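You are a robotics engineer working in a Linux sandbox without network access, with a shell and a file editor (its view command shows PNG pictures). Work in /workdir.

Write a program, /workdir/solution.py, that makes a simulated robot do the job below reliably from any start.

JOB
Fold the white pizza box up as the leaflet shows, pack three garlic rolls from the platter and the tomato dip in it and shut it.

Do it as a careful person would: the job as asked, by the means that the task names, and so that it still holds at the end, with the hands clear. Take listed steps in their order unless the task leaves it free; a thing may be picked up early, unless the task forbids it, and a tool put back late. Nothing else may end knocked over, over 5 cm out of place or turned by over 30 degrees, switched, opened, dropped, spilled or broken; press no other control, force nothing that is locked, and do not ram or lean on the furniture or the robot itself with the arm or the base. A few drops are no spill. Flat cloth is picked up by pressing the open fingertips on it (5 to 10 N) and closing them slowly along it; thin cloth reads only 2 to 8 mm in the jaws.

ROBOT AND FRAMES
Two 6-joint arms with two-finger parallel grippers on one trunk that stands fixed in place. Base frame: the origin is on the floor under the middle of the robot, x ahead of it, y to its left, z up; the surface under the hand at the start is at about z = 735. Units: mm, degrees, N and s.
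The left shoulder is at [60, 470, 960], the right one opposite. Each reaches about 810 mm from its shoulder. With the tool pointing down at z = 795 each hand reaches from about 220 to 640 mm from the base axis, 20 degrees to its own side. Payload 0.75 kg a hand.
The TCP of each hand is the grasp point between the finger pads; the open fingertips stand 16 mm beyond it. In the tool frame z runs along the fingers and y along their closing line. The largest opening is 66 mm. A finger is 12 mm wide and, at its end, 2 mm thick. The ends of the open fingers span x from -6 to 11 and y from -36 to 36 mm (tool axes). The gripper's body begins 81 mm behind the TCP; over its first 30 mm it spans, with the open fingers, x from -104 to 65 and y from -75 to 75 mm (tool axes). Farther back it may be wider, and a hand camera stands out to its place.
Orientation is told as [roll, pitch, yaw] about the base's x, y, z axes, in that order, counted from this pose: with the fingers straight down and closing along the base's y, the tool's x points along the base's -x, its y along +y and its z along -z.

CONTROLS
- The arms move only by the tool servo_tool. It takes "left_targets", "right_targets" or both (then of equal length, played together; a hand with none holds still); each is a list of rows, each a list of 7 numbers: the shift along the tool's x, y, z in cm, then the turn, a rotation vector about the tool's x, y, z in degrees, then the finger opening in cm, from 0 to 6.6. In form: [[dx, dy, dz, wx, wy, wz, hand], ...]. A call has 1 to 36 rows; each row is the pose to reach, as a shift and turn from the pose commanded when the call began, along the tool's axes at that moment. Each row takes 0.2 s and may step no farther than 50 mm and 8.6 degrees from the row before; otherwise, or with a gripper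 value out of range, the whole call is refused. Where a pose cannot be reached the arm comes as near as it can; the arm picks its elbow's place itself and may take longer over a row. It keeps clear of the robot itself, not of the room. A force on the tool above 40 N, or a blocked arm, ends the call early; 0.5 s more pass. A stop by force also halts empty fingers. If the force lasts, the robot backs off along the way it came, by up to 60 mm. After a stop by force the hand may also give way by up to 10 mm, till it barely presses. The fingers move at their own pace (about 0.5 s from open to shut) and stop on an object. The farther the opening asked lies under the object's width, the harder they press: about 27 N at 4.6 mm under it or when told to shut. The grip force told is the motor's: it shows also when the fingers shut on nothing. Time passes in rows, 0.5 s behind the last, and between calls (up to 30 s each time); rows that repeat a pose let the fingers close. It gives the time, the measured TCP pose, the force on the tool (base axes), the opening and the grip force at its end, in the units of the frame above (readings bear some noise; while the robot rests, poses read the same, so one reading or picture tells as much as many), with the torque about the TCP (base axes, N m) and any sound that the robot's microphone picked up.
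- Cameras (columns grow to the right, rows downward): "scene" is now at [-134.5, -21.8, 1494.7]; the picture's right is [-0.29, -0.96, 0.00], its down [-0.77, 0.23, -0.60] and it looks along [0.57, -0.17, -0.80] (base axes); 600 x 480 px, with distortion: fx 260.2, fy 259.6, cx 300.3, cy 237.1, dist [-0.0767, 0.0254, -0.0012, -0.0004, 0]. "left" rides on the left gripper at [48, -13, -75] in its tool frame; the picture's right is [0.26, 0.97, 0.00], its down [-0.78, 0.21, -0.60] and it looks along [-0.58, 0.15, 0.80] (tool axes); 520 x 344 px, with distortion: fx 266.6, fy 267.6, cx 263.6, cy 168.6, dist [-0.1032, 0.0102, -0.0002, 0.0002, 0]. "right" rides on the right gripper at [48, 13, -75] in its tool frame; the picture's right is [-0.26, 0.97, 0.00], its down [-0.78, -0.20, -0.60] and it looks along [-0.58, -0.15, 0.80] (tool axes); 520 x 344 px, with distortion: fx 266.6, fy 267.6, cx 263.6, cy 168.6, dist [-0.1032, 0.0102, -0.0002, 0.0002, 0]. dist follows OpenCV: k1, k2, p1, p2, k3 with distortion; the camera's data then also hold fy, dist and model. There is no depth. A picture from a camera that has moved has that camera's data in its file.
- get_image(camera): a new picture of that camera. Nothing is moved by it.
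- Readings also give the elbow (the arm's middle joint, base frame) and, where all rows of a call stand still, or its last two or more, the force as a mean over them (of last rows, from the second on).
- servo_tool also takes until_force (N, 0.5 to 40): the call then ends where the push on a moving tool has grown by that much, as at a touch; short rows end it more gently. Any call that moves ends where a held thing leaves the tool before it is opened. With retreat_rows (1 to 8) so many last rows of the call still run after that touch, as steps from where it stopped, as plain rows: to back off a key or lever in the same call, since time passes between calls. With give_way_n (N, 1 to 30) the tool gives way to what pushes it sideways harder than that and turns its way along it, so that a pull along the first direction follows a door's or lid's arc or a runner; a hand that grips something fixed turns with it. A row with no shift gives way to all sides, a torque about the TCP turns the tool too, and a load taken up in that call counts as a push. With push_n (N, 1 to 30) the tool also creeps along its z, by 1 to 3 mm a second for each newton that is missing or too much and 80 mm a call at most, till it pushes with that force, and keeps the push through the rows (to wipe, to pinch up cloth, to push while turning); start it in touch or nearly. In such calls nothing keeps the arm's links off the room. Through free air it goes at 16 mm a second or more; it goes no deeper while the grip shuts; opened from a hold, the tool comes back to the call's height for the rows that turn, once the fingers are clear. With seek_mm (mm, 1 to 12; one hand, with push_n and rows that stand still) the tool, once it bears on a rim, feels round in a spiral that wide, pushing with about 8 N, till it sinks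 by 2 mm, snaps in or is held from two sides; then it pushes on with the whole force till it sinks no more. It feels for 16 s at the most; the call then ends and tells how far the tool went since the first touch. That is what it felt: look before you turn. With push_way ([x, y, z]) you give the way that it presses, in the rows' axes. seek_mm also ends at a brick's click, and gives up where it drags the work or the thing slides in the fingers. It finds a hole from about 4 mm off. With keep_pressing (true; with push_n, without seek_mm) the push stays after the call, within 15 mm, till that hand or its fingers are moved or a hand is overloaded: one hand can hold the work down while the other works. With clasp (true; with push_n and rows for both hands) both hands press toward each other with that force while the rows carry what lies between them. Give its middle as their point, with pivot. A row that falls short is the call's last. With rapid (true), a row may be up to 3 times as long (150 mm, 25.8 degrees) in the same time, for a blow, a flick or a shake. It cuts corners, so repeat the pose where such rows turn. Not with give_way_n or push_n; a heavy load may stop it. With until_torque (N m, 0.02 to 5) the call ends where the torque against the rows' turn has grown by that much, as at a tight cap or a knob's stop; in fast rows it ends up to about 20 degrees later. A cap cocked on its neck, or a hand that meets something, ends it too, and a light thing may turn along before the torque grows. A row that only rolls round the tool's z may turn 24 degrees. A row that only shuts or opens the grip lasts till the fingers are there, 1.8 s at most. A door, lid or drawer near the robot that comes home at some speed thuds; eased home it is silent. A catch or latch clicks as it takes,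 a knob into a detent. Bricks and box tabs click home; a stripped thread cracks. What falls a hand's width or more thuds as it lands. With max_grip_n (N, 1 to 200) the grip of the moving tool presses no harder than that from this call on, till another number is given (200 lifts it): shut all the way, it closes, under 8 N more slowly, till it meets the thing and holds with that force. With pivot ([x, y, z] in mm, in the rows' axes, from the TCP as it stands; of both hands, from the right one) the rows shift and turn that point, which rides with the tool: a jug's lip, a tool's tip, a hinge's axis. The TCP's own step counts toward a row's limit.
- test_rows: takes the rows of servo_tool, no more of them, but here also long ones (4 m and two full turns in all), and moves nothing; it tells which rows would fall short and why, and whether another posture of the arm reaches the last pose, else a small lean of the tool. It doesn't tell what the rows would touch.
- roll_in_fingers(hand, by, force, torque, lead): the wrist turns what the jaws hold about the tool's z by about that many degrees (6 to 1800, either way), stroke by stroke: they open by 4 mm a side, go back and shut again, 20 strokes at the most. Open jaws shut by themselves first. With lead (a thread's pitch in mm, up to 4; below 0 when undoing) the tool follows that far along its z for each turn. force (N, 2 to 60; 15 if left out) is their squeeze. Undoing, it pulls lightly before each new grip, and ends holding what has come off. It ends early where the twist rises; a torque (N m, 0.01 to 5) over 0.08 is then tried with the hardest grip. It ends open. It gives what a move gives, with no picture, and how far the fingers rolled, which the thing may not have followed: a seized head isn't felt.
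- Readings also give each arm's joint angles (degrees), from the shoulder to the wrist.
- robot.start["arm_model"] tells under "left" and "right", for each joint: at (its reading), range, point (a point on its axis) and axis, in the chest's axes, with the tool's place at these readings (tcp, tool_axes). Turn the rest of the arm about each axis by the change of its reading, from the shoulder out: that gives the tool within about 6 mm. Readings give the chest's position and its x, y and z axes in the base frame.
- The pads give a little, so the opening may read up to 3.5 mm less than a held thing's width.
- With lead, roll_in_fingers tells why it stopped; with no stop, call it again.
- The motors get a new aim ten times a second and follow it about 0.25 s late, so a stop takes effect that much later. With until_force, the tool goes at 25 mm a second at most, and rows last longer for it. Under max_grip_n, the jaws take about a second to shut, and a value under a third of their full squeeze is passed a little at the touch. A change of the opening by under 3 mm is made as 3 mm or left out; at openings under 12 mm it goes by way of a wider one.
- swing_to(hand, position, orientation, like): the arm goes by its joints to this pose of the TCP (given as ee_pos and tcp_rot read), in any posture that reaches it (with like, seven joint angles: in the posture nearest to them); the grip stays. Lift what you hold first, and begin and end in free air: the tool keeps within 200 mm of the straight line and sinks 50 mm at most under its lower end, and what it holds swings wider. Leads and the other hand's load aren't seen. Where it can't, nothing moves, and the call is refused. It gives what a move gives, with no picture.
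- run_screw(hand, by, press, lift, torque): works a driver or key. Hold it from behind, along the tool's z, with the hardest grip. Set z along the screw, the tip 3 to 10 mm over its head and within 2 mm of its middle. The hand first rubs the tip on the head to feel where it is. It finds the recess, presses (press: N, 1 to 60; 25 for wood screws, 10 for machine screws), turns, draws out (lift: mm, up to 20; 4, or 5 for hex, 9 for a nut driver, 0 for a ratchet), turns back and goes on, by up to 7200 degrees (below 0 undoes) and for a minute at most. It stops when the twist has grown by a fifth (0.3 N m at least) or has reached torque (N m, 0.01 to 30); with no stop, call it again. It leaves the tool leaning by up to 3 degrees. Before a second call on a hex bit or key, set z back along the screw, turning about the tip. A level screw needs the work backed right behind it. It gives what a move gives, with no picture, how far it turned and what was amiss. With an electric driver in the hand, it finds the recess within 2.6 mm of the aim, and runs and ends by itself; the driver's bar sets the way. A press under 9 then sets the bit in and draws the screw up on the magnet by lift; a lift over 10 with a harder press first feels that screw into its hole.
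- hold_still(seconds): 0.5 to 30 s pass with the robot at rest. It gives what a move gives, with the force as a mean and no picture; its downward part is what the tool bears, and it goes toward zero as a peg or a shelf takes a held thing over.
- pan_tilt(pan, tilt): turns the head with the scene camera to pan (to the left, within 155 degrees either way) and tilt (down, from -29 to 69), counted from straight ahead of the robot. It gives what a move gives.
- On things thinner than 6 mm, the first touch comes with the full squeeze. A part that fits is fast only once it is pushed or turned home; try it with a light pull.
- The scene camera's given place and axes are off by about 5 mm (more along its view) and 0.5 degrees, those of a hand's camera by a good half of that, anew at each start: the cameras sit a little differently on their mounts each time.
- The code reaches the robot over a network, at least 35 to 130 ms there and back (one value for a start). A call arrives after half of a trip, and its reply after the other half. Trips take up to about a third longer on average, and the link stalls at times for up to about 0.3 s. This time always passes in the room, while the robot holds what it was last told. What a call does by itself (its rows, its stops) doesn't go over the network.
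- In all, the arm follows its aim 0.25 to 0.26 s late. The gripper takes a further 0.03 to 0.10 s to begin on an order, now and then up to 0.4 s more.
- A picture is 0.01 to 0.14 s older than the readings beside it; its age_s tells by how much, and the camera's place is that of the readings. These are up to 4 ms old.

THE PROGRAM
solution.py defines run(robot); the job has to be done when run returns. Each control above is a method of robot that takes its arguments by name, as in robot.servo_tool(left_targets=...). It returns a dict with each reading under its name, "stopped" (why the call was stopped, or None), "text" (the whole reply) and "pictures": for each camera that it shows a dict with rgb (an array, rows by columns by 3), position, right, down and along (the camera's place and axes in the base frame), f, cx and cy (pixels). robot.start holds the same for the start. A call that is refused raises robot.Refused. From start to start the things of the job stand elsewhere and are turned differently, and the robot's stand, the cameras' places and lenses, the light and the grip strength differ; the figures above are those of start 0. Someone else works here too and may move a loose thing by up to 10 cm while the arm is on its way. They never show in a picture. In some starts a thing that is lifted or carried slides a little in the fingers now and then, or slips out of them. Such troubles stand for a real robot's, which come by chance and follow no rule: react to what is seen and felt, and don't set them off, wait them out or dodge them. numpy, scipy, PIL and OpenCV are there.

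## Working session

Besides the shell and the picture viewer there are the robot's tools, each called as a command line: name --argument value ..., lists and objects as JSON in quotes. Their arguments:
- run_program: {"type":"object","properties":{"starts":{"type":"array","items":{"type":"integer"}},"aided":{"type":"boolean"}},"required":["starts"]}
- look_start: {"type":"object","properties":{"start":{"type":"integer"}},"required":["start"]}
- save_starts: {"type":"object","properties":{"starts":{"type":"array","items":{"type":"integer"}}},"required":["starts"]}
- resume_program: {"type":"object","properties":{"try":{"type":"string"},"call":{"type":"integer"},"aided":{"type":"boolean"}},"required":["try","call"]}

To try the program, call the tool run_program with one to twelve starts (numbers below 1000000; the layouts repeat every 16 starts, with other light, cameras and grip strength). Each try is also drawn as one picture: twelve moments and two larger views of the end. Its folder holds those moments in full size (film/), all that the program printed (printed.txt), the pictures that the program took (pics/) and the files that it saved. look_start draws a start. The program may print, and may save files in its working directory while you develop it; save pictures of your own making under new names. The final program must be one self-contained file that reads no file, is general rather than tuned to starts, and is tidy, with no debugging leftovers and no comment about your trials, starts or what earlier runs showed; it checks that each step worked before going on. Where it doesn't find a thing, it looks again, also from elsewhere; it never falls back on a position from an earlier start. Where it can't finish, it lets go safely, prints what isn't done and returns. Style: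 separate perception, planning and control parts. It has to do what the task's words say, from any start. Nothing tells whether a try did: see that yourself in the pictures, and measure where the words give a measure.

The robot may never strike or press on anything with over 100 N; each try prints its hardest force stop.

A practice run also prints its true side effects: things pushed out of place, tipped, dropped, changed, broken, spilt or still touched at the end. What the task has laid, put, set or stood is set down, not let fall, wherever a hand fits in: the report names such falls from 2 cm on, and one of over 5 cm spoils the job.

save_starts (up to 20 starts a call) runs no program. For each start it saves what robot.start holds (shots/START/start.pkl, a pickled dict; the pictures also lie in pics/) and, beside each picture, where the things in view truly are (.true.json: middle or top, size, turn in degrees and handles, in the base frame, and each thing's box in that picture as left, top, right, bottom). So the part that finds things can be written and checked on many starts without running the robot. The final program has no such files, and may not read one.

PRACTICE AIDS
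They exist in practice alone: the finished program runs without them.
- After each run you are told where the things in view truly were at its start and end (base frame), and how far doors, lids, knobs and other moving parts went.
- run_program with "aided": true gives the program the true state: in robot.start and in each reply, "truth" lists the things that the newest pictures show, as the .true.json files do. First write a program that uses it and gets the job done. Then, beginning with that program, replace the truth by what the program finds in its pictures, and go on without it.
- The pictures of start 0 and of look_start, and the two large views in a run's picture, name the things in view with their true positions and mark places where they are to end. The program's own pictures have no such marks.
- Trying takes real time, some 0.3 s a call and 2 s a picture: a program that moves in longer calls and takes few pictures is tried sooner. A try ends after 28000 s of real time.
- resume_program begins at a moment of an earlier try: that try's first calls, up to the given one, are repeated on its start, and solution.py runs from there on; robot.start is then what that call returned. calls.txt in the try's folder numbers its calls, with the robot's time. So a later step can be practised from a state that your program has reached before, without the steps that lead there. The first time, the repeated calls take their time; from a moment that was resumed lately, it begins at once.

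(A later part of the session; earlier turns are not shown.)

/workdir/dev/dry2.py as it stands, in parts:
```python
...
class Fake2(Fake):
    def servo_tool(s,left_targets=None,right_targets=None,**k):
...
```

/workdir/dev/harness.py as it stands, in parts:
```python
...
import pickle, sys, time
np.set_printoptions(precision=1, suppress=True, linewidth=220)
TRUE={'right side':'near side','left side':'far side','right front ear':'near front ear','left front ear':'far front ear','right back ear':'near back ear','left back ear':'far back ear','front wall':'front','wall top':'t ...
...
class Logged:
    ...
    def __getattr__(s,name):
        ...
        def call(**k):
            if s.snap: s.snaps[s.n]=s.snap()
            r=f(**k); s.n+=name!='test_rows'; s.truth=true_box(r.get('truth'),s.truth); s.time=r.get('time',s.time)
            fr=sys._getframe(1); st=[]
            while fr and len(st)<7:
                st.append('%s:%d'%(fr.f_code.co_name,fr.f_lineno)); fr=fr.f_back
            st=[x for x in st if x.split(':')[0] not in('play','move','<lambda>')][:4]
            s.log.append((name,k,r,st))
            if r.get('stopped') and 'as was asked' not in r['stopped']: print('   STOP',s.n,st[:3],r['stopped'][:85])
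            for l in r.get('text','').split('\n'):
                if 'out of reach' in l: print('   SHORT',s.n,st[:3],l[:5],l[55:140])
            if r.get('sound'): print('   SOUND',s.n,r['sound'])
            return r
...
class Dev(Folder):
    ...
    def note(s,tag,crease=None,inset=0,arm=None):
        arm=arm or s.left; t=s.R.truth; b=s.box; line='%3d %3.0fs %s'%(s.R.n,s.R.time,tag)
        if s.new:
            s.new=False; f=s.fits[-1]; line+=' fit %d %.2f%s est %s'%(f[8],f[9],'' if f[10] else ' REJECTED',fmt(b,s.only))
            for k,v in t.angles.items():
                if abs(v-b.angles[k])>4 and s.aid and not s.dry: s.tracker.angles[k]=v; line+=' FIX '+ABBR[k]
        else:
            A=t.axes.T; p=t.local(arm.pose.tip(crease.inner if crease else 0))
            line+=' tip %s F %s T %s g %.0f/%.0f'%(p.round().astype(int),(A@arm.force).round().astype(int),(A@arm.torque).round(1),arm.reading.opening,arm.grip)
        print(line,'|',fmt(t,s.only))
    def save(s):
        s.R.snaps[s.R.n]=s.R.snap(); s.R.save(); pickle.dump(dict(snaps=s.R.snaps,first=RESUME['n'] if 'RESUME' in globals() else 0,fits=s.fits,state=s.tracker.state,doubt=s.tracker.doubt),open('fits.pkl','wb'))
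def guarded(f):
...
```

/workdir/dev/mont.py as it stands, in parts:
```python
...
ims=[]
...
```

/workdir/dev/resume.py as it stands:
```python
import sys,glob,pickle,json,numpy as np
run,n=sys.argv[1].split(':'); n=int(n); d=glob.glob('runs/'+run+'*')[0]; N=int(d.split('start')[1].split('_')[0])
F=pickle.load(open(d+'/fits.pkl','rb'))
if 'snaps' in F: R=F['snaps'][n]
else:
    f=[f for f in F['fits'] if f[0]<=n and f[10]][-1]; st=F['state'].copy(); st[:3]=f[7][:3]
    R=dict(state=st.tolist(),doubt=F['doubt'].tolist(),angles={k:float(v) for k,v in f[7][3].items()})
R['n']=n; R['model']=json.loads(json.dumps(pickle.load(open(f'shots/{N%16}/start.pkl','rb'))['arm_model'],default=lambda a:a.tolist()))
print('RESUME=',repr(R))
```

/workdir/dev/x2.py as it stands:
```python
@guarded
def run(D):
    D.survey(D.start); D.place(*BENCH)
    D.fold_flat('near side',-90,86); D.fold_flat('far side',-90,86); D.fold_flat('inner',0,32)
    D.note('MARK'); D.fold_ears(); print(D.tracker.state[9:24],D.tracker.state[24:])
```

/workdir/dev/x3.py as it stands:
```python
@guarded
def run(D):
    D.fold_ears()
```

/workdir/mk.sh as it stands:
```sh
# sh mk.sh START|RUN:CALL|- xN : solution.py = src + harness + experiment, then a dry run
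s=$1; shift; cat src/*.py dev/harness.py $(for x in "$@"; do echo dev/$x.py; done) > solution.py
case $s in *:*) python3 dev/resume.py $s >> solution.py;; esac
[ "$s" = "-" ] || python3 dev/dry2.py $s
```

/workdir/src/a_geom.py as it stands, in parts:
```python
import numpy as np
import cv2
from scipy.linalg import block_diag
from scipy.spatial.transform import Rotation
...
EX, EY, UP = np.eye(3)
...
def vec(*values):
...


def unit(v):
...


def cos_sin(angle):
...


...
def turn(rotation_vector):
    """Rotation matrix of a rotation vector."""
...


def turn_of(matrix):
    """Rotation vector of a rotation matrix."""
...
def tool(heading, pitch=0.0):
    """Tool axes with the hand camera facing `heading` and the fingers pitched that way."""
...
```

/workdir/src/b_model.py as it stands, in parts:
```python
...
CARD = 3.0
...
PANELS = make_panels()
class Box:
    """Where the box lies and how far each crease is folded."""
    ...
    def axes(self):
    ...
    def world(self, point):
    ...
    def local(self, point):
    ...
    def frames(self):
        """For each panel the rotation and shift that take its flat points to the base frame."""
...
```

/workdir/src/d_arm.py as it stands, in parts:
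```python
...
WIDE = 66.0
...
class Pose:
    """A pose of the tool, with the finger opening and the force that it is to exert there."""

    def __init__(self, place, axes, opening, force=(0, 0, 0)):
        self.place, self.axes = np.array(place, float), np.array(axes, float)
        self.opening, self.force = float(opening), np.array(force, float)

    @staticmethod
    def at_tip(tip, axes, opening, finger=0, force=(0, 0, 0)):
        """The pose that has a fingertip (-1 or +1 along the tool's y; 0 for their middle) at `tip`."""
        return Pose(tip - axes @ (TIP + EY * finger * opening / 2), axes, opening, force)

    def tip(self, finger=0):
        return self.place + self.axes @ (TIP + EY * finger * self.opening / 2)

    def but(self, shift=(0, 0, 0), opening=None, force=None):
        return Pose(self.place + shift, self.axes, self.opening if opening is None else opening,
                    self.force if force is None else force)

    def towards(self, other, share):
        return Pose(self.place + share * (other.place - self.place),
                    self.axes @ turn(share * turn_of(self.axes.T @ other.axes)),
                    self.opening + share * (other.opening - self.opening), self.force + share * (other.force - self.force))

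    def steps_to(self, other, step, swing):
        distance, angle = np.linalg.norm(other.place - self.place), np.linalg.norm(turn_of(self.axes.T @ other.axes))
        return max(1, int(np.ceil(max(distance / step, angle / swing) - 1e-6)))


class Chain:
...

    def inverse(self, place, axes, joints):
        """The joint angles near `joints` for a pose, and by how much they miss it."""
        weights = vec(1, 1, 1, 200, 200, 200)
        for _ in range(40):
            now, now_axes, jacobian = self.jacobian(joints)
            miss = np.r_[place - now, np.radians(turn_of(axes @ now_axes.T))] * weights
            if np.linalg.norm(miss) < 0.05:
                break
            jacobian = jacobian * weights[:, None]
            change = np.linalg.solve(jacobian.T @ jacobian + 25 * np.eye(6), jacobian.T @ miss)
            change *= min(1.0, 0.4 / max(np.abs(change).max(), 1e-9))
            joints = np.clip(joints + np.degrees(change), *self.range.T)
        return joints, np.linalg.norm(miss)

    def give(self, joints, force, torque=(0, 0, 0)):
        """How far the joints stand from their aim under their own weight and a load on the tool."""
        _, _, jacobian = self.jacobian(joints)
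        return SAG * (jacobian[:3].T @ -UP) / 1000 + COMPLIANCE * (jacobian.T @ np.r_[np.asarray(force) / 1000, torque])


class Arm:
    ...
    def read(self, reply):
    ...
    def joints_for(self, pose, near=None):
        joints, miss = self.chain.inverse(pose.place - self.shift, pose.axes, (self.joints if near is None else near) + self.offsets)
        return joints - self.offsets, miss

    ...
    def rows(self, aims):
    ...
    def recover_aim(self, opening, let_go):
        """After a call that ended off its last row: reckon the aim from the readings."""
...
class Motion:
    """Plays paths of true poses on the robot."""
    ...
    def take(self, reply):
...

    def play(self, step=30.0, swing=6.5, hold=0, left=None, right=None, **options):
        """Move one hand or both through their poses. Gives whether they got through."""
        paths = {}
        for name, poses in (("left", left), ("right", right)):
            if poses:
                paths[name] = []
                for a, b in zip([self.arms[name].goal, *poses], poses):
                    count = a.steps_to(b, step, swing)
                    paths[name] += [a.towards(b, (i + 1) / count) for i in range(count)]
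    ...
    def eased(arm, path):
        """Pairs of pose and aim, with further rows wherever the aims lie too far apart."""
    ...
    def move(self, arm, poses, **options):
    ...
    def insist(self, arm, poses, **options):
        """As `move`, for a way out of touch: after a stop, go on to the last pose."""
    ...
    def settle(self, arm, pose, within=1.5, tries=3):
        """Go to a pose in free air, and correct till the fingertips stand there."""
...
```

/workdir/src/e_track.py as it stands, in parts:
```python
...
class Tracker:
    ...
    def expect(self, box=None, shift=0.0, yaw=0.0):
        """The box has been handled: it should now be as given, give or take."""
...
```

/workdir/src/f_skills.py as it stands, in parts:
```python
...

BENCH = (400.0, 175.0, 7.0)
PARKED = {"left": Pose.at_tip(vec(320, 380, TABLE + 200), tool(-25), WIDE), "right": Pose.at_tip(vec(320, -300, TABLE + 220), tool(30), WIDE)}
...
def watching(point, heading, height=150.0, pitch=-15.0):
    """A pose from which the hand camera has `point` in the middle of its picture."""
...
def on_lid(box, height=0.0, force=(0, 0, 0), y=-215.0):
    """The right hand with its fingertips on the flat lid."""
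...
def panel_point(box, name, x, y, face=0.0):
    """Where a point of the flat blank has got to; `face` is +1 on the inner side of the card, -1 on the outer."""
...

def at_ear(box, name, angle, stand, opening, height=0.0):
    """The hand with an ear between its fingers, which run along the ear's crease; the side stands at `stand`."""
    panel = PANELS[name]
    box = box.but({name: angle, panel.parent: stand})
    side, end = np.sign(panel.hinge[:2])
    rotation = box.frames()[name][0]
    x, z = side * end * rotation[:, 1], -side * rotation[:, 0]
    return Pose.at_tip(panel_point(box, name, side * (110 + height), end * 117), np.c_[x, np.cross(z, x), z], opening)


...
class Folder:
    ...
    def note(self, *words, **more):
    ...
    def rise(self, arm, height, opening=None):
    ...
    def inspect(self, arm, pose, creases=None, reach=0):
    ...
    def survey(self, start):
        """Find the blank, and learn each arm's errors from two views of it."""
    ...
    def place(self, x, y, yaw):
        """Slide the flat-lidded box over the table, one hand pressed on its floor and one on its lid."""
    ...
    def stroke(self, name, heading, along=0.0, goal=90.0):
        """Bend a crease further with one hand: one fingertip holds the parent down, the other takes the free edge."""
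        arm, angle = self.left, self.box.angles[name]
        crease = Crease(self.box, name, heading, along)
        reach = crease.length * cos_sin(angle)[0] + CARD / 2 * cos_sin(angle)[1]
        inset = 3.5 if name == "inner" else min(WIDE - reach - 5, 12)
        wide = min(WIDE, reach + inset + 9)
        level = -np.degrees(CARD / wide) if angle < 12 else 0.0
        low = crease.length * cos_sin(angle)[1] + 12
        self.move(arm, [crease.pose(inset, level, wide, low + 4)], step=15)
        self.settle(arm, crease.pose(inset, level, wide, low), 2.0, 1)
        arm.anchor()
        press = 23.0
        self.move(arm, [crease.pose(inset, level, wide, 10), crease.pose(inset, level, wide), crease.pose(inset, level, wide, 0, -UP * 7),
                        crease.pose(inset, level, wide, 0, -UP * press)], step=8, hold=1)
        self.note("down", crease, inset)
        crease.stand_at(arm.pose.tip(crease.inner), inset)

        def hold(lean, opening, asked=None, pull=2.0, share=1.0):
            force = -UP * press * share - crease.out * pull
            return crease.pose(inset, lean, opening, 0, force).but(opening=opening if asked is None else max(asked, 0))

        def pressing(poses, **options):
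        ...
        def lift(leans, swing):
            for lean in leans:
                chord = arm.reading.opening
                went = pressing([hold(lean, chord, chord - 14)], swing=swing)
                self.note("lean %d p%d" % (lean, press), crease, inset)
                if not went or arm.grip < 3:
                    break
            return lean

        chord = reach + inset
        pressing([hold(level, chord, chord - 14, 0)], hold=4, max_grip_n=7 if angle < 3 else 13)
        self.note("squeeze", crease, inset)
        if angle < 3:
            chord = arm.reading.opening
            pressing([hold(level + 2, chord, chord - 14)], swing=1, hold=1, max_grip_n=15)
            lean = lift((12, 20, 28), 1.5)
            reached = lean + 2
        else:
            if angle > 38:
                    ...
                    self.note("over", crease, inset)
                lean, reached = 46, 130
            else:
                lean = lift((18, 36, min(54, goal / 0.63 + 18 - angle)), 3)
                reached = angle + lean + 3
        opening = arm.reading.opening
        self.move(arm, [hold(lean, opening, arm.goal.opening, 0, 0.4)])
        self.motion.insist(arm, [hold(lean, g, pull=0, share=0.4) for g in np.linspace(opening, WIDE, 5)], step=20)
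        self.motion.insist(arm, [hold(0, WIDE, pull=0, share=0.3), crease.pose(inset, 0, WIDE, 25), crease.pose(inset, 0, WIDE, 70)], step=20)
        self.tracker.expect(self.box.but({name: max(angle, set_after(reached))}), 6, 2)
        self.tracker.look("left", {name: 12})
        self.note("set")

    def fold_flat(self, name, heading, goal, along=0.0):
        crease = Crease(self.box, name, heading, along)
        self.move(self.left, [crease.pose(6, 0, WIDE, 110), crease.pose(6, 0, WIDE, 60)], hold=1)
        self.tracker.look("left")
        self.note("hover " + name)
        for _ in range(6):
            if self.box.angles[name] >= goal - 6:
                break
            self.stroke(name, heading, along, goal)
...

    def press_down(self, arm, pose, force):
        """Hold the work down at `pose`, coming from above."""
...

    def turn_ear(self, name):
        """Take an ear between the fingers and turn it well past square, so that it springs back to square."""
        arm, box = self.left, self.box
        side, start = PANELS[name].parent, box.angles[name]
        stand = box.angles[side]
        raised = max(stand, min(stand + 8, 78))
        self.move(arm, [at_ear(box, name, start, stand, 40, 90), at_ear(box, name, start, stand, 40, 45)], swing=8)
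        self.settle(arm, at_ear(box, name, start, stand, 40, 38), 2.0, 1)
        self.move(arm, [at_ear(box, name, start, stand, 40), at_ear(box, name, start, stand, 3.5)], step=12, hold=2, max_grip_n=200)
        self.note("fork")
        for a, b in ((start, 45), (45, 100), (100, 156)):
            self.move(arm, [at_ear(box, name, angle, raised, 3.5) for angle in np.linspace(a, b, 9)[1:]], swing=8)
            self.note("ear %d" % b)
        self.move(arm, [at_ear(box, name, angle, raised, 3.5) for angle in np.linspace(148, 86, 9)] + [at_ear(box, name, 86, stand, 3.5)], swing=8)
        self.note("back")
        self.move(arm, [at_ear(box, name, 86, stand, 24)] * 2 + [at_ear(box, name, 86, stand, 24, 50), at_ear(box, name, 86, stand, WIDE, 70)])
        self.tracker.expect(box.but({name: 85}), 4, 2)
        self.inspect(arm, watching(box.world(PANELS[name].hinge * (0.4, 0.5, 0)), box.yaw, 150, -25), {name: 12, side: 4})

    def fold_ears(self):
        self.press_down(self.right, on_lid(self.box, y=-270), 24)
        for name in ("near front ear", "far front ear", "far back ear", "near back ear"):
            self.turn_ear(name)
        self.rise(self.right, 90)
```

View /workdir/tmp/a.jpg

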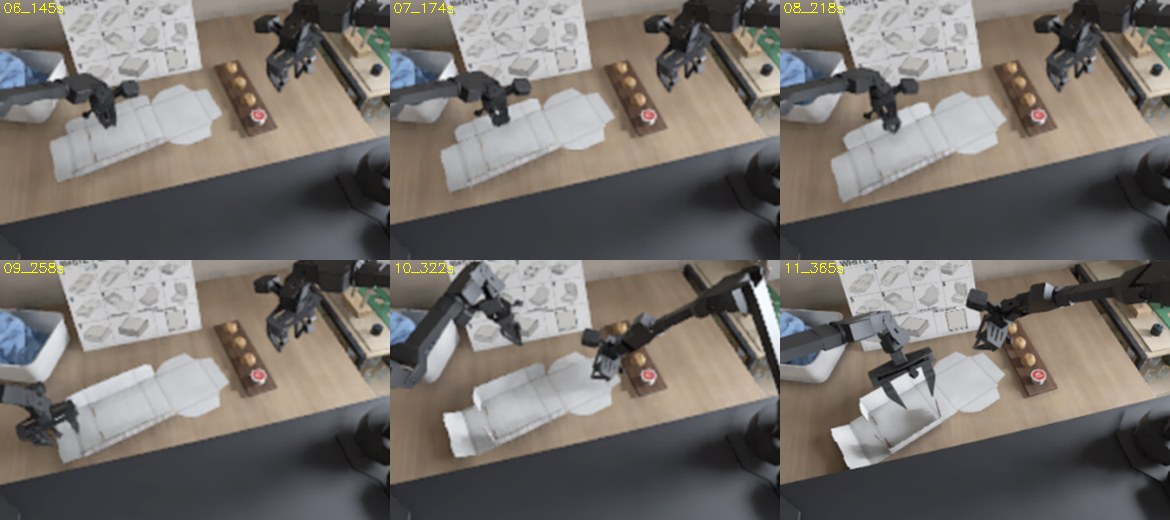

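```bash
cd /workdir
python3 - <<'E'
p='src/d_arm.py'; s=open(p).read()
a=s.index("    def inverse("); b=s.index("    def give(")
s=s[:a]+'''    def inverse(self, place, axes, joints, margin=0.0):
        """The joint angles near `joints` for a pose, and by how much they miss it. Out of reach, the tool leans."""
        weights = vec(1, 1, 1, 40, 40, 40)
        low, high = self.range[:, 0] + margin * vec(1, 1, 4, 1, 1, 1), self.range[:, 1] - margin
        for _ in range(50):
            now, now_axes, jacobian = self.jacobian(joints)
            miss = np.r_[place - now, np.radians(turn_of(axes @ now_axes.T))] * weights
            jacobian = jacobian * weights[:, None]
            for _ in range(2):
                change = np.linalg.solve(jacobian.T @ jacobian + 20 * np.eye(6), jacobian.T @ miss)
                jacobian = jacobian * ~((joints <= low) & (change < 0) | (joints >= high) & (change > 0))
            change *= min(1.0, 0.25 / max(np.abs(change).max(), 1e-9))
            before, joints = joints, np.clip(joints + np.degrees(change), low, high)
            if np.abs(joints - before).max() < 0.003:
                break
        return joints, np.linalg.norm(miss)

'''+s[b:]
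s=s.replace("""        joints, miss = self.chain.inverse(pose.place - self.shift, pose.axes, (self.joints if near is None else near) + self.offsets)
""","""        joints, miss = self.chain.inverse(pose.place - self.shift, pose.axes, (self.joints if near is None else near) + self.offsets, 3.0)
""")
a=s.index("    def play("); b=s.index("    @staticmethod\n    def eased")
s=s[:a]+'''    def play(self, step=30.0, swing=6.5, hold=0, left=None, right=None, carrying=False, **options):
        """Move one hand or both through their poses. Gives whether they got through."""
        paths = {}
        for name, poses in (("left", left), ("right", right)):
            if poses:
                paths[name] = []
                for a, b in zip([self.arms[name].goal, *poses], poses):
                    count = a.steps_to(b, step, swing)
                    paths[name] += [a.towards(b, (i + 1) / count) for i in range(count)]
                paths[name] += [poses[-1]] * hold
        while paths:
            plans = {name: self.eased(self.arms[name], path) for name, path in paths.items()}
            length = min(max(map(len, plans.values())), 36)
            parts = {name: (plan + plan[-1:] * length)[:length] for name, plan in plans.items()}
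            reply = self.robot.servo_tool(**{name + "_targets": self.arms[name].rows([aim for _, aim in part])
                                             for name, part in parts.items()}, **options)
            self.take(reply)
            stop = self.stopped or ""
            for name, part in parts.items():
                self.arms[name].goal, self.arms[name].aim = part[-1]
            if stop or "out of reach" in reply["text"]:
                self.recover(parts, "measured one" in stop)
                if carrying or "left the tool" not in stop:
                    self.stopped = stop or "out of reach"
                    return False
                length = min(int(re.search(r"row (\\d+)", stop + " row 36").group(1)), length)
            paths = {name: [pose for pose, _ in plan[length:]] for name, plan in plans.items() if plan[length:]}
        return True

    def recover(self, moved, let_go):
        """After a stop. If the robot has dropped its aims, a hand that was at rest gets its own again."""
        for name, arm in self.arms.items():
            goal = arm.goal
            if name in moved or let_go:
                arm.recover_aim(arm.aim.opening, let_go)
            if name not in moved and let_go:
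                plan = self.eased(arm, [goal])
                self.take(self.robot.servo_tool(**{name + "_targets": arm.rows([aim for _, aim in plan])}))
                arm.goal, arm.aim = plan[-1]

'''+s[b:]
open(p,'w').write(s)
p='src/a_geom.py'; s=open(p).read(); s=s.replace("import numpy as np\nimport cv2\n","import re\n\nimport cv2\nimport numpy as np\n"); open(p,'w').write(s)
p='src/f_skills.py'; s=open(p).read()
a=s.index("def at_ear("); b=s.index("# -----",a)
s=s[:a]+'''def at_ear(box, name, angle, opening, height=0.0, stand=82.0):
    """The left hand with an ear between its fingers. It holds the side nearly upright, and leans within the
    ear's plane as far as its reach asks for."""
    panel = PANELS[name]
    side, end = np.sign(panel.hinge[:2])
    rotation = box.but({name: angle, panel.parent: 82.0}).frames()[name][0]
    point = panel_point(box.but({name: angle, panel.parent: stand}), name, side * 110, end * 117)
    homeward = (SHOULDER["left"] - point) * (1, 1, 0)
    up = UP + unit(homeward) * np.clip((np.linalg.norm(homeward) - 500) / 216, 0, 0.45)
    y = rotation[:, 2] * -end
    z = -unit(up - y * (up @ y))
    return Pose.at_tip(point - z * height, np.c_[np.cross(y, z), y, z], opening)


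def leaning(box, angle):
    """Tool axes that close along the box's Y, with the hand's top leaning toward its front by `angle`."""
    return turn(-box.axes[:, 0] * angle) @ tool(box.yaw)


def front_path(box, x=0.0):
    """The left hand's poses for the front. One fingertip carries the inner wall up and over; from where
    the front wall stands, the other backs it, and the two close on the double wall."""
    def tips(front, hem, backing=40):
        top = hem / 2 - max(0.0, 130 - hem) / 5
        bent = box.but({"front": front, "top": top, "inner": hem - top})
        push = bent.frames()["inner"][0][:, 2] * 6
        return panel_point(bent, "inner", x, 141 + 33, -1), panel_point(bent, "front", x, 81.3 + backing, -1), push

    carry, close = [], []
    for front, hem, opening in ((0, 45, 20), (10, 51, 30), (20, 57, 40), (32, 63, 48), (44, 70, 54), (56, 76, 56), (68, 82, 54)):
        inside, _, push = tips(front, hem)
        carry.append(Pose.at_tip(inside, leaning(box, 38), opening, -1, push))
    for front, hem, backing in ((80, 88, 40), (87, 94, 40), (90, 104, 38), (90, 116, 34), (90, 130, 29), (90, 145, 25), (90, 160, 22), (90, 180, 19)):
        inside, outside, push = tips(front, hem, backing)
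        across = box.local(inside) - box.local(outside)
        lean = np.degrees(np.arctan2(across[2], -across[1])) if hem < 150 else 0.0
        close.append(Pose.at_tip((inside + outside) / 2, leaning(box, lean), np.linalg.norm(across), 0, -UP * 5 - box.axes[:, 1] * 4))
    return carry, close


'''+s[b:]
s=s.replace('BENCH = (400.0','SHOULDER = {"left": vec(60, 470, 960), "right": vec(60, -470, 960)}\nBENCH = (400.0')
a=s.index("    def turn_ear(")
s=s[:a]+'''    def turn_ear(self, name):
        """Take an ear between the fingers and turn it well past square, so that it springs back to square."""
        arm, box = self.left, self.box
        side, start = PANELS[name].parent, box.angles[name]
        stand = box.angles[side] - 4
        self.move(arm, [at_ear(box, name, start, 46, 90, stand), at_ear(box, name, start, 46, 45, stand)], swing=8)
        self.settle(arm, at_ear(box, name, start, 46, 38, stand), 2.0, 1)
        self.move(arm, [at_ear(box, name, start, 46, 0, stand), at_ear(box, name, start, 25), at_ear(box, name, start, 4)], step=12, hold=2, max_grip_n=200)
        self.note("fork")
        self.move(arm, [at_ear(box, name, angle, 4) for angle in np.linspace(start, 164, 22)[1:]], swing=8.2)
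        self.note("ear")
        self.move(arm, [at_ear(box, name, angle, 4 if angle > 110 else 14) for angle in np.linspace(156, 86, 10)]
                  + [at_ear(box, name, 86, 26), at_ear(box, name, 86, 26, 50), at_ear(box, name, 86, WIDE, 70)], swing=8.2)
        self.tracker.expect(box.but({name: 83}), 4, 2)
        self.inspect(arm, watching(box.world(PANELS[name].hinge * (0.4, 0.5, 0)), box.yaw, 150, -25), {name: 12, side: 4})

    def fold_ears(self):
        self.press_down(self.right, on_lid(self.box, y=-270), 24)
        for name in ("near front ear", "far front ear", "far back ear", "near back ear"):
            if self.box.angles[name] < 65:
                self.turn_ear(name)
        self.rise(self.right, 90)

    def fold_front(self):
        arm, box = self.left, self.box
        self.inspect(arm, watching(box.world((0, 100, 0)), box.yaw - 20, 130, -20))
        box = self.box
        carry, close = front_path(box)
        outside = carry[0].but(box.axes @ vec(0, 45, -6), force=(0, 0, 0))
        self.move(arm, [outside.but(UP * 90), outside.but(UP * 15)])
        self.press_down(self.right, Pose.at_tip(box.world((0, -47, CARD + 1)), turn(-box.axes[:, 1] * 5) @ leaning(box, -36), 0), 26)
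        self.settle(arm, outside, 2.0, 2)
        for pose in carry + close:
            self.move(arm, [pose], step=8, swing=4, max_grip_n=200)
            self.note("front")
        self.move(arm, [close[-1].but(opening=0)], hold=4)
        self.note("shut")
        self.move(arm, [close[-1].but(opening=30, force=(0, 0, 0))], hold=2)
        self.note("open")
        self.rise(arm, 100, WIDE)
        self.rise(self.right, 110)
        self.note("done")
        self.tracker.expect(box.but({"front": 90, "top": 90, "inner": 90, **{n: 90 for n in PANELS if "side" in n or "front ear" in n}}), 4, 2)
        self.inspect(arm, watching(box.world((0, 40, 0)), box.yaw, 150, -25))
'''
open(p,'w').write(s)
open('dev/x3.py','w').write('''@guarded
def run(D):
    D.fold_ears(); D.note('MARK'); D.fold_front()
''')
E
python3 - <<'E'
import os; os.chdir('/workdir')
exec(open('dev/vis.py').read())
b=Box(400,175,0)
for n in PANELS:
    if 'ear' in n: print(n,[at_ear(b,n,a,4).axes[:,0].round(1) for a in (0,90,160)],at_ear(b,n,90,4).axes[:,2].round(2))
c,d=front_path(b)
for p in c+d: print(b.local(p.tip(-1)),b.local(p.tip(1)),round(p.opening),p.axes[:,2].round(2)*100)
E
sh mk.sh 024_start5:153 x3
```

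```text
far front ear [array([ 0.,  1., -0.]), array([-1.,  0.,  0.]), array([-0.3, -0.9,  0. ])] [-0. -0. -1.]
far back ear [array([ 0. , -1. ,  0.3]), array([-1. , -0. , -0.1]), array([-0.4,  0.9, -0.1])] [ 0.1  0.  -1. ]
near side [array([0., 0., 0.]), array([0., 0., 0.]), array([ 0., -0.,  0.])] [-0. -0. -1.]
near front ear [array([ 0., -1.,  0.]), array([-1., -0.,  0.]), array([-0.3,  0.9,  0. ])] [ 0. -0. -1.]
near back ear [array([ 0.,  1., -0.]), array([-1.,  0.,  0.]), array([-0.3, -0.9,  0. ])] [ 0.  0. -1.]
near wing [array([-1.,  0.,  0.]), array([-0.,  1.,  0.]), array([0.9, 0.3, 0. ])] [ 0.  0. -1.]
[  0.  165.4  24.4] [  0.  181.1  12.1] 20 [  0. -62. -79.]
[  0.  157.1  41.1] [  0.  180.7  22.7] 30 [  0. -62. -79.]
[  0.  145.5  55.2] [  0.  177.   30.6] 40 [  0. -62. -79.]
[  0.  129.1  67.8] [  0.  166.9  38.2] 48 [  0. -62. -79.]
[  0.  109.9  75.3] [  0.  152.5  42. ] 54 [  0. -62. -79.]
[ 0.  90.7 77.7] [  0.  134.8  43.2] 56 [  0. -62. -79.]
[ 0.  72.1 75.1] [  0.  114.7  41.8] 54 [  0. -62. -79.]
[ 0.  55.5 68. ] [ 0.  89.7 40.6] 44 [  0. -63. -78.]
[ 0.  46.9 60.7] [ 0.  84.9 41.4] 43 [  0. -45. -89.]
[ 0.  43.9 52.5] [ 0.  82.8 39.5] 41 [  0. -32. -95.]
[ 0.  45.3 45.1] [ 0.  82.8 35.5] 39 [  0. -25. -97.]
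[ 0.  48.8 37.2] [ 0.  82.8 30.5] 35 [  0. -19. -98.]
[ 0.  54.6 30.2] [ 0.  82.8 26.5] 28 [  0. -13. -99.]
[ 0.  61.8 24.3] [ 0.  82.8 24.3] 21 [   0.    0. -100.]
[ 0.  72.9 20.9] [ 0.  82.8 20.9] 10 [   0.    0. -100.]
dry ok 55 calls  !! 3 [('fold_ears', 1095), ('press_down', 1075)] {'right table': 8}
  !! 33 [('fold_front', 1108), ('press_down', 1075)] {'right ik': 14, 'right table': -30}
  !! 54 [('fold_front', 1118), ('rise', 941)] {'right table': -4}
```

resume_program --try "024_start5" --call 153 --aided true

```text
start 5: the program ran to its end; ended at 407 s after 70 calls; force stops 4, the hardest at 49 N; side effects: none; picture: runs/026_start5/film.png
truly, at the start (base frame, mm): white pizza box middle [343.0, 92.0, 736.0], turned -132.0 degrees; garlic roll middle [454.0, -260.0, 760.0], turned 86.0 degrees; white pizza box inside top [344.0, 91.0, 738.0], turned -132.0 degrees; garlic roll middle [534.0, -252.0, 760.0], turned 46.0 degrees; garlic roll middle [614.0, -244.0, 760.0], turned 6.0 degrees; tomato dip middle [375.0, -268.0, 760.0], turned 96.0 degrees; platter middle [494.0, -256.0, 741.0], turned 96.0 degrees; white pizza box right lid wing middle [438.0, -124.0, 736.0], turned to 0.0 degrees (shut 90.0, open 0.0); white pizza box right side middle [271.0, 11.0, 736.0], turned to -0.0 degrees (shut 90.0, open 0.0); white pizza box right back ear middle [351.0, -60.0, 736.0], turned to 0.0 degrees (shut 90.0, open 0.0); white pizza box front wall middle [263.0, 164.0, 736.0], turned to -0.0 degrees (shut 90.0, open 0.0); white pizza box back wall middle [424.0, 19.0, 736.0], turned to -0.0 degrees (shut 90.0, open 0.0); white pizza box wall top middle [240.0, 184.0, 736.0], turned to -0.0 degrees (shut 90.0, open 0.0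); white pizza box inner wall middle [219.0, 204.0, 736.0], turned to -0.0 degrees (shut 90.0, open 0.0); white pizza box lid middle [500.0, -49.0, 736.0], turned to 0.0 degrees (shut 90.0, open 0.0); white pizza box left side middle [416.0, 172.0, 736.0], turned to -0.0 degrees (shut 90.0, open 0.0)
truly, at the end (base frame, mm): white pizza box middle [370.0, 135.0, 736.0], turned -166.0 degrees; garlic roll middle [454.0, -260.0, 760.0], turned 86.0 degrees; white pizza box inside top [370.0, 133.0, 738.0], turned -166.0 degrees; garlic roll middle [534.0, -252.0, 760.0], turned 46.0 degrees; tomato dip middle [375.0, -268.0, 760.0], turned 96.0 degrees; white pizza box right front ear middle [285.0, 177.0, 771.0], turned to 124.3 degrees (shut 90.0, open 0.0); white pizza box left back ear middle [462.0, 72.0, 775.0], turned to 80.3 degrees (shut 90.0, open 0.0); white pizza box right back ear middle [324.0, 37.0, 774.0], turned to 79.7 degrees (shut 90.0, open 0.0); white pizza box wall top middle [342.0, 247.0, 775.0], turned to 124.6 degrees (shut 90.0, open 0.0); white pizza box inner wall middle [347.0, 225.0, 758.0], turned to 51.8 degrees (shut 90.0, open 0.0); white pizza box front wall middle [346.0, 232.0, 756.0], turned to 45.6 degrees (shut 90.0, open 0.0); white pizza box left side middle [464.0, 159.0, 758.0], turned to 54.4 degrees (shut 90.0, open 0.0); white pizza box right side middle [279.0, 112.0, 760.0], turned to 61.8 degrees (shut 90.0, open 0.0); white pizza box back wall middle [397.0, 30.0, 737.0], turned to 0.0 degrees (shut 90.0, open 0.0); white pizza box left front ear middle [427.0, 218.0, 774.0], turned to 113.8 degrees (shut 90.0, open 0.0); white pizza box lid middle [422.0, -70.0, 737.0], turned to -0.0 degrees (shut 90.0, open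 0.0)
truly, parts that move: white pizza box right lid wing turns from 90 (shut) to 0 (open) degrees: 0 at the start, 0 to 0.3 on the way, 0.3 at the end; white pizza box right side turns from 90 (shut) to 0 (open) degrees: -0 at the start, -0 to 81.1 on the way, 61.8 at the end; white pizza box right back ear turns from 90 (shut) to 0 (open) degrees: 0 at the start, 0 to 157.3 on the way, 79.7 at the end; white pizza box front wall turns from 90 (shut) to 0 (open) degrees: -0 at the start, -0 to 108.7 on the way, 45.6 at the end; white pizza box back wall turns from 90 (shut) to 0 (open) degrees: -0 at the start, -0.9 to 1.9 on the way, 0 at the end; white pizza box wall top turns from 90 (shut) to 0 (open) degrees: -0 at the start, -0 to 142.1 on the way, 124.6 at the end; white pizza box inner wall turns from 90 (shut) to 0 (open) degrees: -0 at the start, -0 to 74.4 on the way, 51.8 at the end; white pizza box lid turns from 90 (shut) to 0 (open) degrees: 0 at the start, 0 to 0.7 on the way, -0 at the end
=74 Efn=81 Ebn=80
205 385s front tip [ 2 92 60] F [-3  4  5] T [-0.1  0.  -0. ] g 54/0 | (369,148,14) F=68 T=12 I=72 Sf=62 Eff=86 Ebf=81 Sn=73 Efn=82 Ebn=80
206 386s front tip [ 2 70 57] F [-2  3  5] T [-0.1  0.  -0. ] g 44/0 | (369,148,14) F=83 T=11 I=74 Sf=65 Eff=111 Ebf=81 Sn=73 Efn=96 Ebn=80
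207 388s front tip [ 2 59 57] F [-3  3  4] T [-0.1  0.1 -0.1] g 44/1 | (369,148,14) F=93 T=10 I=72 Sf=68 Eff=126 Ebf=81 Sn=75 Efn=111 Ebn=80
208 389s front tip [ 3 56 57] F [-10  15  22] T [-0.5  0.2 -0. ] g 41/3 | (369,148,14) F=96 T=18 I=65 Sf=71 Eff=132 Ebf=81 Sn=77 Efn=116 Ebn=80
   STOP 209 ['fold_front:1111', 'run:1200', 'run:1193'] stopped in row 2 (left hand): the force on the tool passed its limit at 40 N (the rea
210 391s front tip [ 3 58 58] F [0 0 2] T [-0.1  0.  -0. ] g 42/0 | (371,146,14) F=96 T=16 I=67 Sf=71 Eff=131 Ebf=80 Sn=77 Efn=121 Ebn=80
211 392s front tip [ 4 54 56] F [-9 14 32] T [-0.7  0.3 -0.2] g 37/8 | (371,146,14) F=100 T=16 I=66 Sf=75 Eff=139 Ebf=80 Sn=74 Efn=142 Ebn=80
   STOP 212 ['fold_front:1111', 'run:1200', 'run:1193'] stopped in row 1 (left hand): the force on the tool passed its limit at 46 N (the rea
213 394s front tip [ 5 53 58] F [2 0 3] T [-0.   0.1 -0. ] g 38/3 | (372,145,14) F=99 T=15 I=66 Sf=74 Eff=137 Ebf=80 Sn=74 Efn=136 Ebn=80
   STOP 214 ['fold_front:1111', 'run:1200', 'run:1193'] stopped in row 5 (left hand): the force on the tool passed its limit at 45 N (the rea
215 397s front tip [ 5 55 60] F [ 1 -1  6] T [ 0.   0.1 -0. ] g 27/2 | (374,141,14) F=100 T=16 I=64 Sf=72 Eff=142 Ebf=80 Sn=73 Efn=140 Ebn=80
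   STOP 216 ['fold_front:1111', 'run:1200', 'run:1193'] stopped in row 7 (left hand): the force on the tool passed its limit at 49 N (the rea
217 399s front tip [ 8 58 60] F [1 2 4] T [-0. -0. -0.] g 17/0 | (374,141,14) F=105 T=17 I=58 Sf=67 Eff=145 Ebf=80 Sn=68 Efn=146 Ebn=80
218 401s shut tip [ 9 53 56] F [-3 -4 34] T [-0.2  0.2 -0. ] g 0/24 | (374,141,14) F=109 T=52 I=24 Sf=64 Eff=156 Ebf=80 Sn=64 Efn=156 Ebn=80
219 402s open tip [ 9 68 48] F [-3  2 34] T [ 0.5 -0.2  0.2] g 30/1 | (374,141,14) F=76 T=142 I=18 Sf=57 Eff=157 Ebf=80 Sn=63 Efn=160 Ebn=80
221 406s done tip [  8  90 129] F [ 0  1 -2] T [-0. -0.  0.] g 66/0 | (370,135,14) F=46 T=125 I=52 Sf=54 Eff=114 Ebf=80 Sn=62 Efn=124 Ebn=80
223 407s inspect fit 24 0.24 REJECTED est (372,148,15) F=90 T=90 I=90 Sf=90 Eff=90 Ebf=81 Sn=90 Efn=90 Ebn=80 FIX F FIX T FIX I FIX Sf FIX Eff FIX Sn FIX Efn | (370,135,14) F=46 T=125 I=52 Sf=54 Eff=114 Ebf=80 Sn=62 Efn=124 Ebn=80
```

```bash
cd /workdir && head -32 runs/026_start5/printed.txt | cut -c1-190; ls runs/026_start5/pics | grep png; python3 dev/mont.py 026_start5 left "(0,0,520,344)" 1 3 -3:
```

```text
156 277s hold tip [  13 -275    7] F [ 0  1 26] T [0.1 0.  0.1] g 40/0 | (368,155,15) I=31 Sf=66 Sn=75
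159 284s fork tip [-78 112  29] F [-1  2  2] T [ 0.  0. -0.] g 4/1 | (368,155,15) I=31 Sf=66 Sn=81 Efn=4
160 289s ear tip [-66  35  31] F [ 0 -3  0] T [ 0.1 -0.   0.1] g 4/4 | (368,155,15) I=31 Sf=66 Sn=77 Efn=158
   STOP 161 ['turn_ear:1089', 'fold_ears:1098', 'run:1200'] stopped in row 6 (left hand): the held thing left the tool; the commanded pose is now
165 296s inspect fit 94 0.85 est (373,150,16) I=28 Sf=66 Sn=73 Efn=81 | (368,155,15) I=31 Sf=66 Sn=74 Efn=82
168 304s fork tip [ 88 112  29] F [ 4 -1  0] T [-0. -0. -0.] g 4/2 | (368,155,15) I=31 Sf=79 Eff=7 Sn=74 Efn=82
169 309s ear tip [75 36 31] F [-2  2 -1] T [ 0.1  0.  -0.1] g 5/4 | (368,155,15) I=31 Sf=76 Eff=156 Sn=74 Efn=81
172 315s inspect fit 96 0.81 est (372,150,16) I=28 Sf=65 Eff=80 Sn=73 Efn=81 | (368,155,15) I=31 Sf=66 Eff=80 Sn=74 Efn=81
175 328s fork tip [  91 -120   28] F [ 3 -3  1] T [-0.1 -0.   0. ] g 4/2 | (367,155,15) I=31 Sf=77 Eff=80 Ebf=4 Sn=74 Efn=81
176 334s ear tip [ 78 -43  31] F [-4  4  1] T [-0.  -0.   0.1] g 5/4 | (367,155,15 z3 t2) I=31 B=2 Sf=75 Eff=80 Ebf=157 Sn=74 Efn=81
   STOP 177 ['turn_ear:1089', 'fold_ears:1098', 'run:1200'] stopped in row 4 (left hand): the held thing left the tool; the commanded pose is now
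181 341s inspect fit 110 0.87 est (372,150,16) I=28 Sf=63 Eff=80 Ebf=81 Sn=73 Efn=81 | (368,155,15) I=31 Sf=62 Eff=80 Ebf=81 Sn=74 Efn=81
184 350s fork tip [ -82 -125   33] F [0 3 0] T [-0.  0.  0.] g 4/1 | (368,155,15) I=31 Sf=62 Eff=80 Ebf=81 Sn=78 Efn=81 Ebn=2
185 354s ear tip [-67 -45  33] F [ 3 -1  2] T [-0. -0.  0.] g 4/3 | (368,155,15) I=31 Sf=62 Eff=80 Ebf=81 Sn=79 Efn=81 Ebn=157
   STOP 186 ['turn_ear:1089', 'fold_ears:1098', 'run:1200'] stopped in row 5 (left hand): the held thing left the tool; the commanded pose is now
190 362s inspect fit 62 0.77 est (371,150,15) I=28 Sf=63 Eff=80 Ebf=81 Sn=73 Efn=81 Ebn=87 FIX Ebn | (367,155,15) I=31 Sf=62 Eff=80 Ebf=81 Sn=74 Efn=81 Ebn=80
191 365s MARK tip [-90 -45 146] F [ 2 -3 -1] T [ 0.  -0.1  0. ] g 66/0 | (366,151,15) I=31 Sf=62 Eff=80 Ebf=81 Sn=74 Efn=81 Ebn=80
193 367s inspect fit 103 0.70 est (372,148,15) I=28 Sf=63 Eff=80 Ebf=81 Sn=73 Efn=81 Ebn=80 | (366,151,15) I=30 Sf=62 Eff=80 Ebf=81 Sn=74 Efn=81 Ebn=80
197 376s hold tip [  9 -51   6] F [ 2  3 24] T [0.2 0.1 0. ] g 0/25 | (366,151,15) I=30 Sf=62 Eff=80 Ebf=81 Sn=74 Efn=81 Ebn=80
199 378s front tip [  4 169  25] F [0 3 1] T [-0. -0. -0.] g 20/0 | (369,148,14) T=7 I=56 Sf=62 Eff=80 Ebf=81 Sn=74 Efn=81 Ebn=80
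200 380s front tip [  3 164  36] F [-1  2 -3] T [-0. -0. -0.] g 30/0 | (369,148,14) F=10 T=8 I=55 Sf=62 Eff=80 Ebf=81 Sn=74 Efn=81 Ebn=80
201 381s front tip [  3 157  47] F [ 1  3 -3] T [-0. -0. -0.] g 40/0 | (369,148,14) F=21 T=9 I=55 Sf=62 Eff=80 Ebf=81 Sn=74 Efn=81 Ebn=80
202 382s front tip [  2 144  57] F [ 0  3 -4] T [-0.1  0.  -0. ] g 48/0 | (369,148,14) F=34 T=9 I=57 Sf=62 Eff=80 Ebf=81 Sn=74 Efn=81 Ebn=80
203 383s front tip [  2 129  63] F [ 0  3 -1] T [-0.1  0.  -0.1] g 54/0 | (369,148,14) F=46 T=10 I=59 Sf=62 Eff=80 Ebf=81 Sn=74 Efn=81 Ebn=80
204 384s front tip [  2 112  62] F [-2  3  3] T [-0.1 -0.  -0.1] g 56/0 | (369,148,14) F=56 T=11 I=66 Sf=62 Eff=80 Ebf=81 Sn=74 Efn=81 Ebn=80
205 385s front tip [ 2 92 60] F [-3  4  5] T [-0.1  0.  -0. ] g 54/0 | (369,148,14) F=68 T=12 I=72 Sf=62 Eff=86 Ebf=81 Sn=73 Efn=82 Ebn=80
206 386s front tip [ 2 70 57] F [-2  3  5] T [-0.1  0.  -0. ] g 44/0 | (369,148,14) F=83 T=11 I=74 Sf=65 Eff=111 Ebf=81 Sn=73 Efn=96 Ebn=80
207 388s front tip [ 2 59 57] F [-3  3  4] T [-0.1  0.1 -0.1] g 44/1 | (369,148,14) F=93 T=10 I=72 Sf=68 Eff=126 Ebf=81 Sn=75 Efn=111 Ebn=80
208 389s front tip [ 3 56 57] F [-10  15  22] T [-0.5  0.2 -0. ] g 41/3 | (369,148,14) F=96 T=18 I=65 Sf=71 Eff=132 Ebf=81 Sn=77 Efn=116 Ebn=80
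   STOP 209 ['fold_front:1111', 'run:1200', 'run:1193'] stopped in row 2 (left hand): the force on the tool passed its limit at 40 N (the rea
210 391s front tip [ 3 58 58] F [0 0 2] T [-0.1  0.  -0. ] g 42/0 | (371,146,14) F=96 T=16 I=67 Sf=71 Eff=131 Ebf=80 Sn=77 Efn=121 Ebn=80
211 392s front tip [ 4 54 56] F [-9 14 32] T [-0.7  0.3 -0.2] g 37/8 | (371,146,14) F=100 T=16 I=66 Sf=75 Eff=139 Ebf=80 Sn=74 Efn=142 Ebn=80
199_left.png
207_left.png
218_left.png
228_left.png
231_left.png
263_left.png
```

View /workdir/tmp/a.jpg

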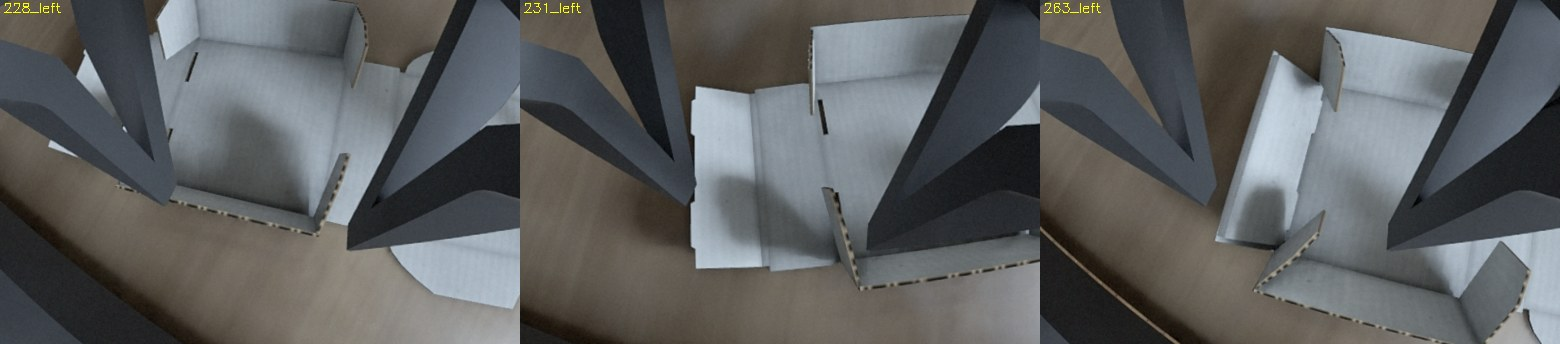

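```bash
cd /workdir
python3 - <<'E'
p='src/f_skills.py'; s=open(p).read()
s=s.replace('''        inset = 3.5 if name == "inner" else min(WIDE - reach - 5, 12)
''','''        flatten = angle > 58
        inset = 3.5 if name == "inner" else min(WIDE - reach - 2, 50) if flatten else min(WIDE - reach - 5, 12)
        short = inset - 7 if flatten else inset
''')
s=s.replace('''        self.move(arm, [crease.pose(inset, level, wide, low + 4)], step=15)
        self.settle(arm, crease.pose(inset, level, wide, low), 2.0, 1)
''','''        self.move(arm, [crease.pose(short, level, wide, low + 4)], step=15)
        self.settle(arm, crease.pose(short, level, wide, low), 2.0, 1)
''')
s=s.replace('''[crease.pose(inset, level, wide, 10), crease.pose(inset, level, wide), crease.pose(inset, level, wide, 0, -UP * 7),
                        crease.pose(inset, level, wide, 0, -UP * press)]''','''[crease.pose(short, level, wide, 16), crease.pose(inset, level, wide, 6), crease.pose(inset, level, wide),
                        crease.pose(inset, level, wide, 0, -UP * 7), crease.pose(inset, level, wide, 0, -UP * press)]''')
a=s.index("        chord = reach + inset\n"); b=s.index('        self.motion.insist(arm, [hold(0, WIDE')
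s=s[:a]+'''        def close(first, last, lean_at, **more):
            openings = np.linspace(first, last, max(int((first - last) / 3.2), 1) + 1)[1:]
            return pressing([hold(lean_at(g), g, **more) for g in openings], hold=1, max_grip_n=200)

        chord = reach + inset
        if not flatten:
            pressing([hold(level, chord, chord - 14, 0)], hold=4, max_grip_n=7 if angle < 3 else 13)
            self.note("squeeze", crease, inset)
        if flatten:
            pressing([hold(20, WIDE, pull=0)], swing=4)
            pressing([hold(40, WIDE, pull=0)], swing=4)
            self.note("lean", crease, inset)
            for last in (0.9 * inset, 0.6 * inset, 0.24 * inset):
                went = close(arm.goal.opening, last, lambda g: min(40, 24 + 25 * g / inset))
                self.note("close p%d" % press, crease, inset)
                if not went:
                    break
            lean, reached = 34, 155
        elif angle < 3:
            chord = arm.reading.opening
            pressing([hold(level + 2, chord, chord - 14)], swing=1, hold=1, max_grip_n=15)
            lean = lift((12, 20, 28), 1.5)
            reached = lean + 2
        else:
            if angle > 38:
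                close(arm.reading.opening, inset + 4, lambda g: 0)
                self.note("close", crease, inset)
            if arm.reading.opening < inset + 14:
                for leans in ((5, 10, 15, 20, 25), (30, 34, 38, 42, 46)):
                    pressing([hold(a, inset * cos_sin(a)[0] + CARD, 0) for a in leans], hold=1, max_grip_n=22)
                    self.note("over", crease, inset)
                lean, reached = 46, 130
            else:
                lean = lift((18, 36, min(54, goal / 0.63 + 18 - angle)), 3)
                reached = angle + lean + 3
        openings = np.linspace(arm.reading.opening, WIDE, 7)
        self.motion.insist(arm, [hold(lean, g, pull=0, share=share) for g, share in zip(openings, np.linspace(0.8, 0.4, 7))], step=20)
'''+s[b:]
s=s.replace('''        for _ in range(6):
            if self.box.angles[name] >= goal - 6:''','''        for _ in range(8):
            if self.box.angles[name] >= goal - 6:''')
open(p,'w').write(s)
p='dev/harness.py'; s=open(p).read()
s=s.replace("np.set_printoptions(","LOG=[]\ndef say(*a): LOG.append(' '.join(map(str,a)))\nnp.set_printoptions(")
s=s.replace("print('   STOP'","say('   STOP'").replace("print('   SHORT'","say('   SHORT'").replace("print('   SOUND'","say('   SOUND'").replace("print(line,'|'","say(line,'|'")
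s=s.replace("        s.R.snaps[s.R.n]=s.R.snap();","        open('log.txt','w').write('\\n'.join(LOG)+'\\n'); print(LOG[-1] if LOG else '')\n        s.R.snaps[s.R.n]=s.R.snap();")
s=s.replace("say('   STOP',s.n,st[:3],r['stopped'][:85])","say('   STOP',s.n,st[:2],r['stopped'][11:80])")
open(p,'w').write(s)
open('dev/x2.py','w').write('''@guarded
def run(D):
    D.survey(D.start); D.place(*BENCH)
    D.fold_flat('near side',-90,66); D.fold_flat('far side',-90,66); D.note('MARK')
    D.fold_flat('far side',-90,90); D.fold_flat('near side',-90,90);  D.fold_flat('inner',0,32)
    D.note('MARK'); D.fold_ears(); D.note('MARK'); D.fold_front()
''')
E
sh mk.sh 4 x2 2>&1 | grep -v "table"
```

```text
  !! 15 [('stroke', 1039), ('pressing', 1020)] {'left platform': 10}
  !! 16 [('stroke', 1053), ('pressing', 1020)] {'left platform': 15}
  !! 158 [('fold_ears', 1114), ('turn_ear', 1103)] {'hands': 14}
  !! 188 [('fold_front', 1137), ('inspect', 944)] {'hands': 11}
dry ok 188 calls
```

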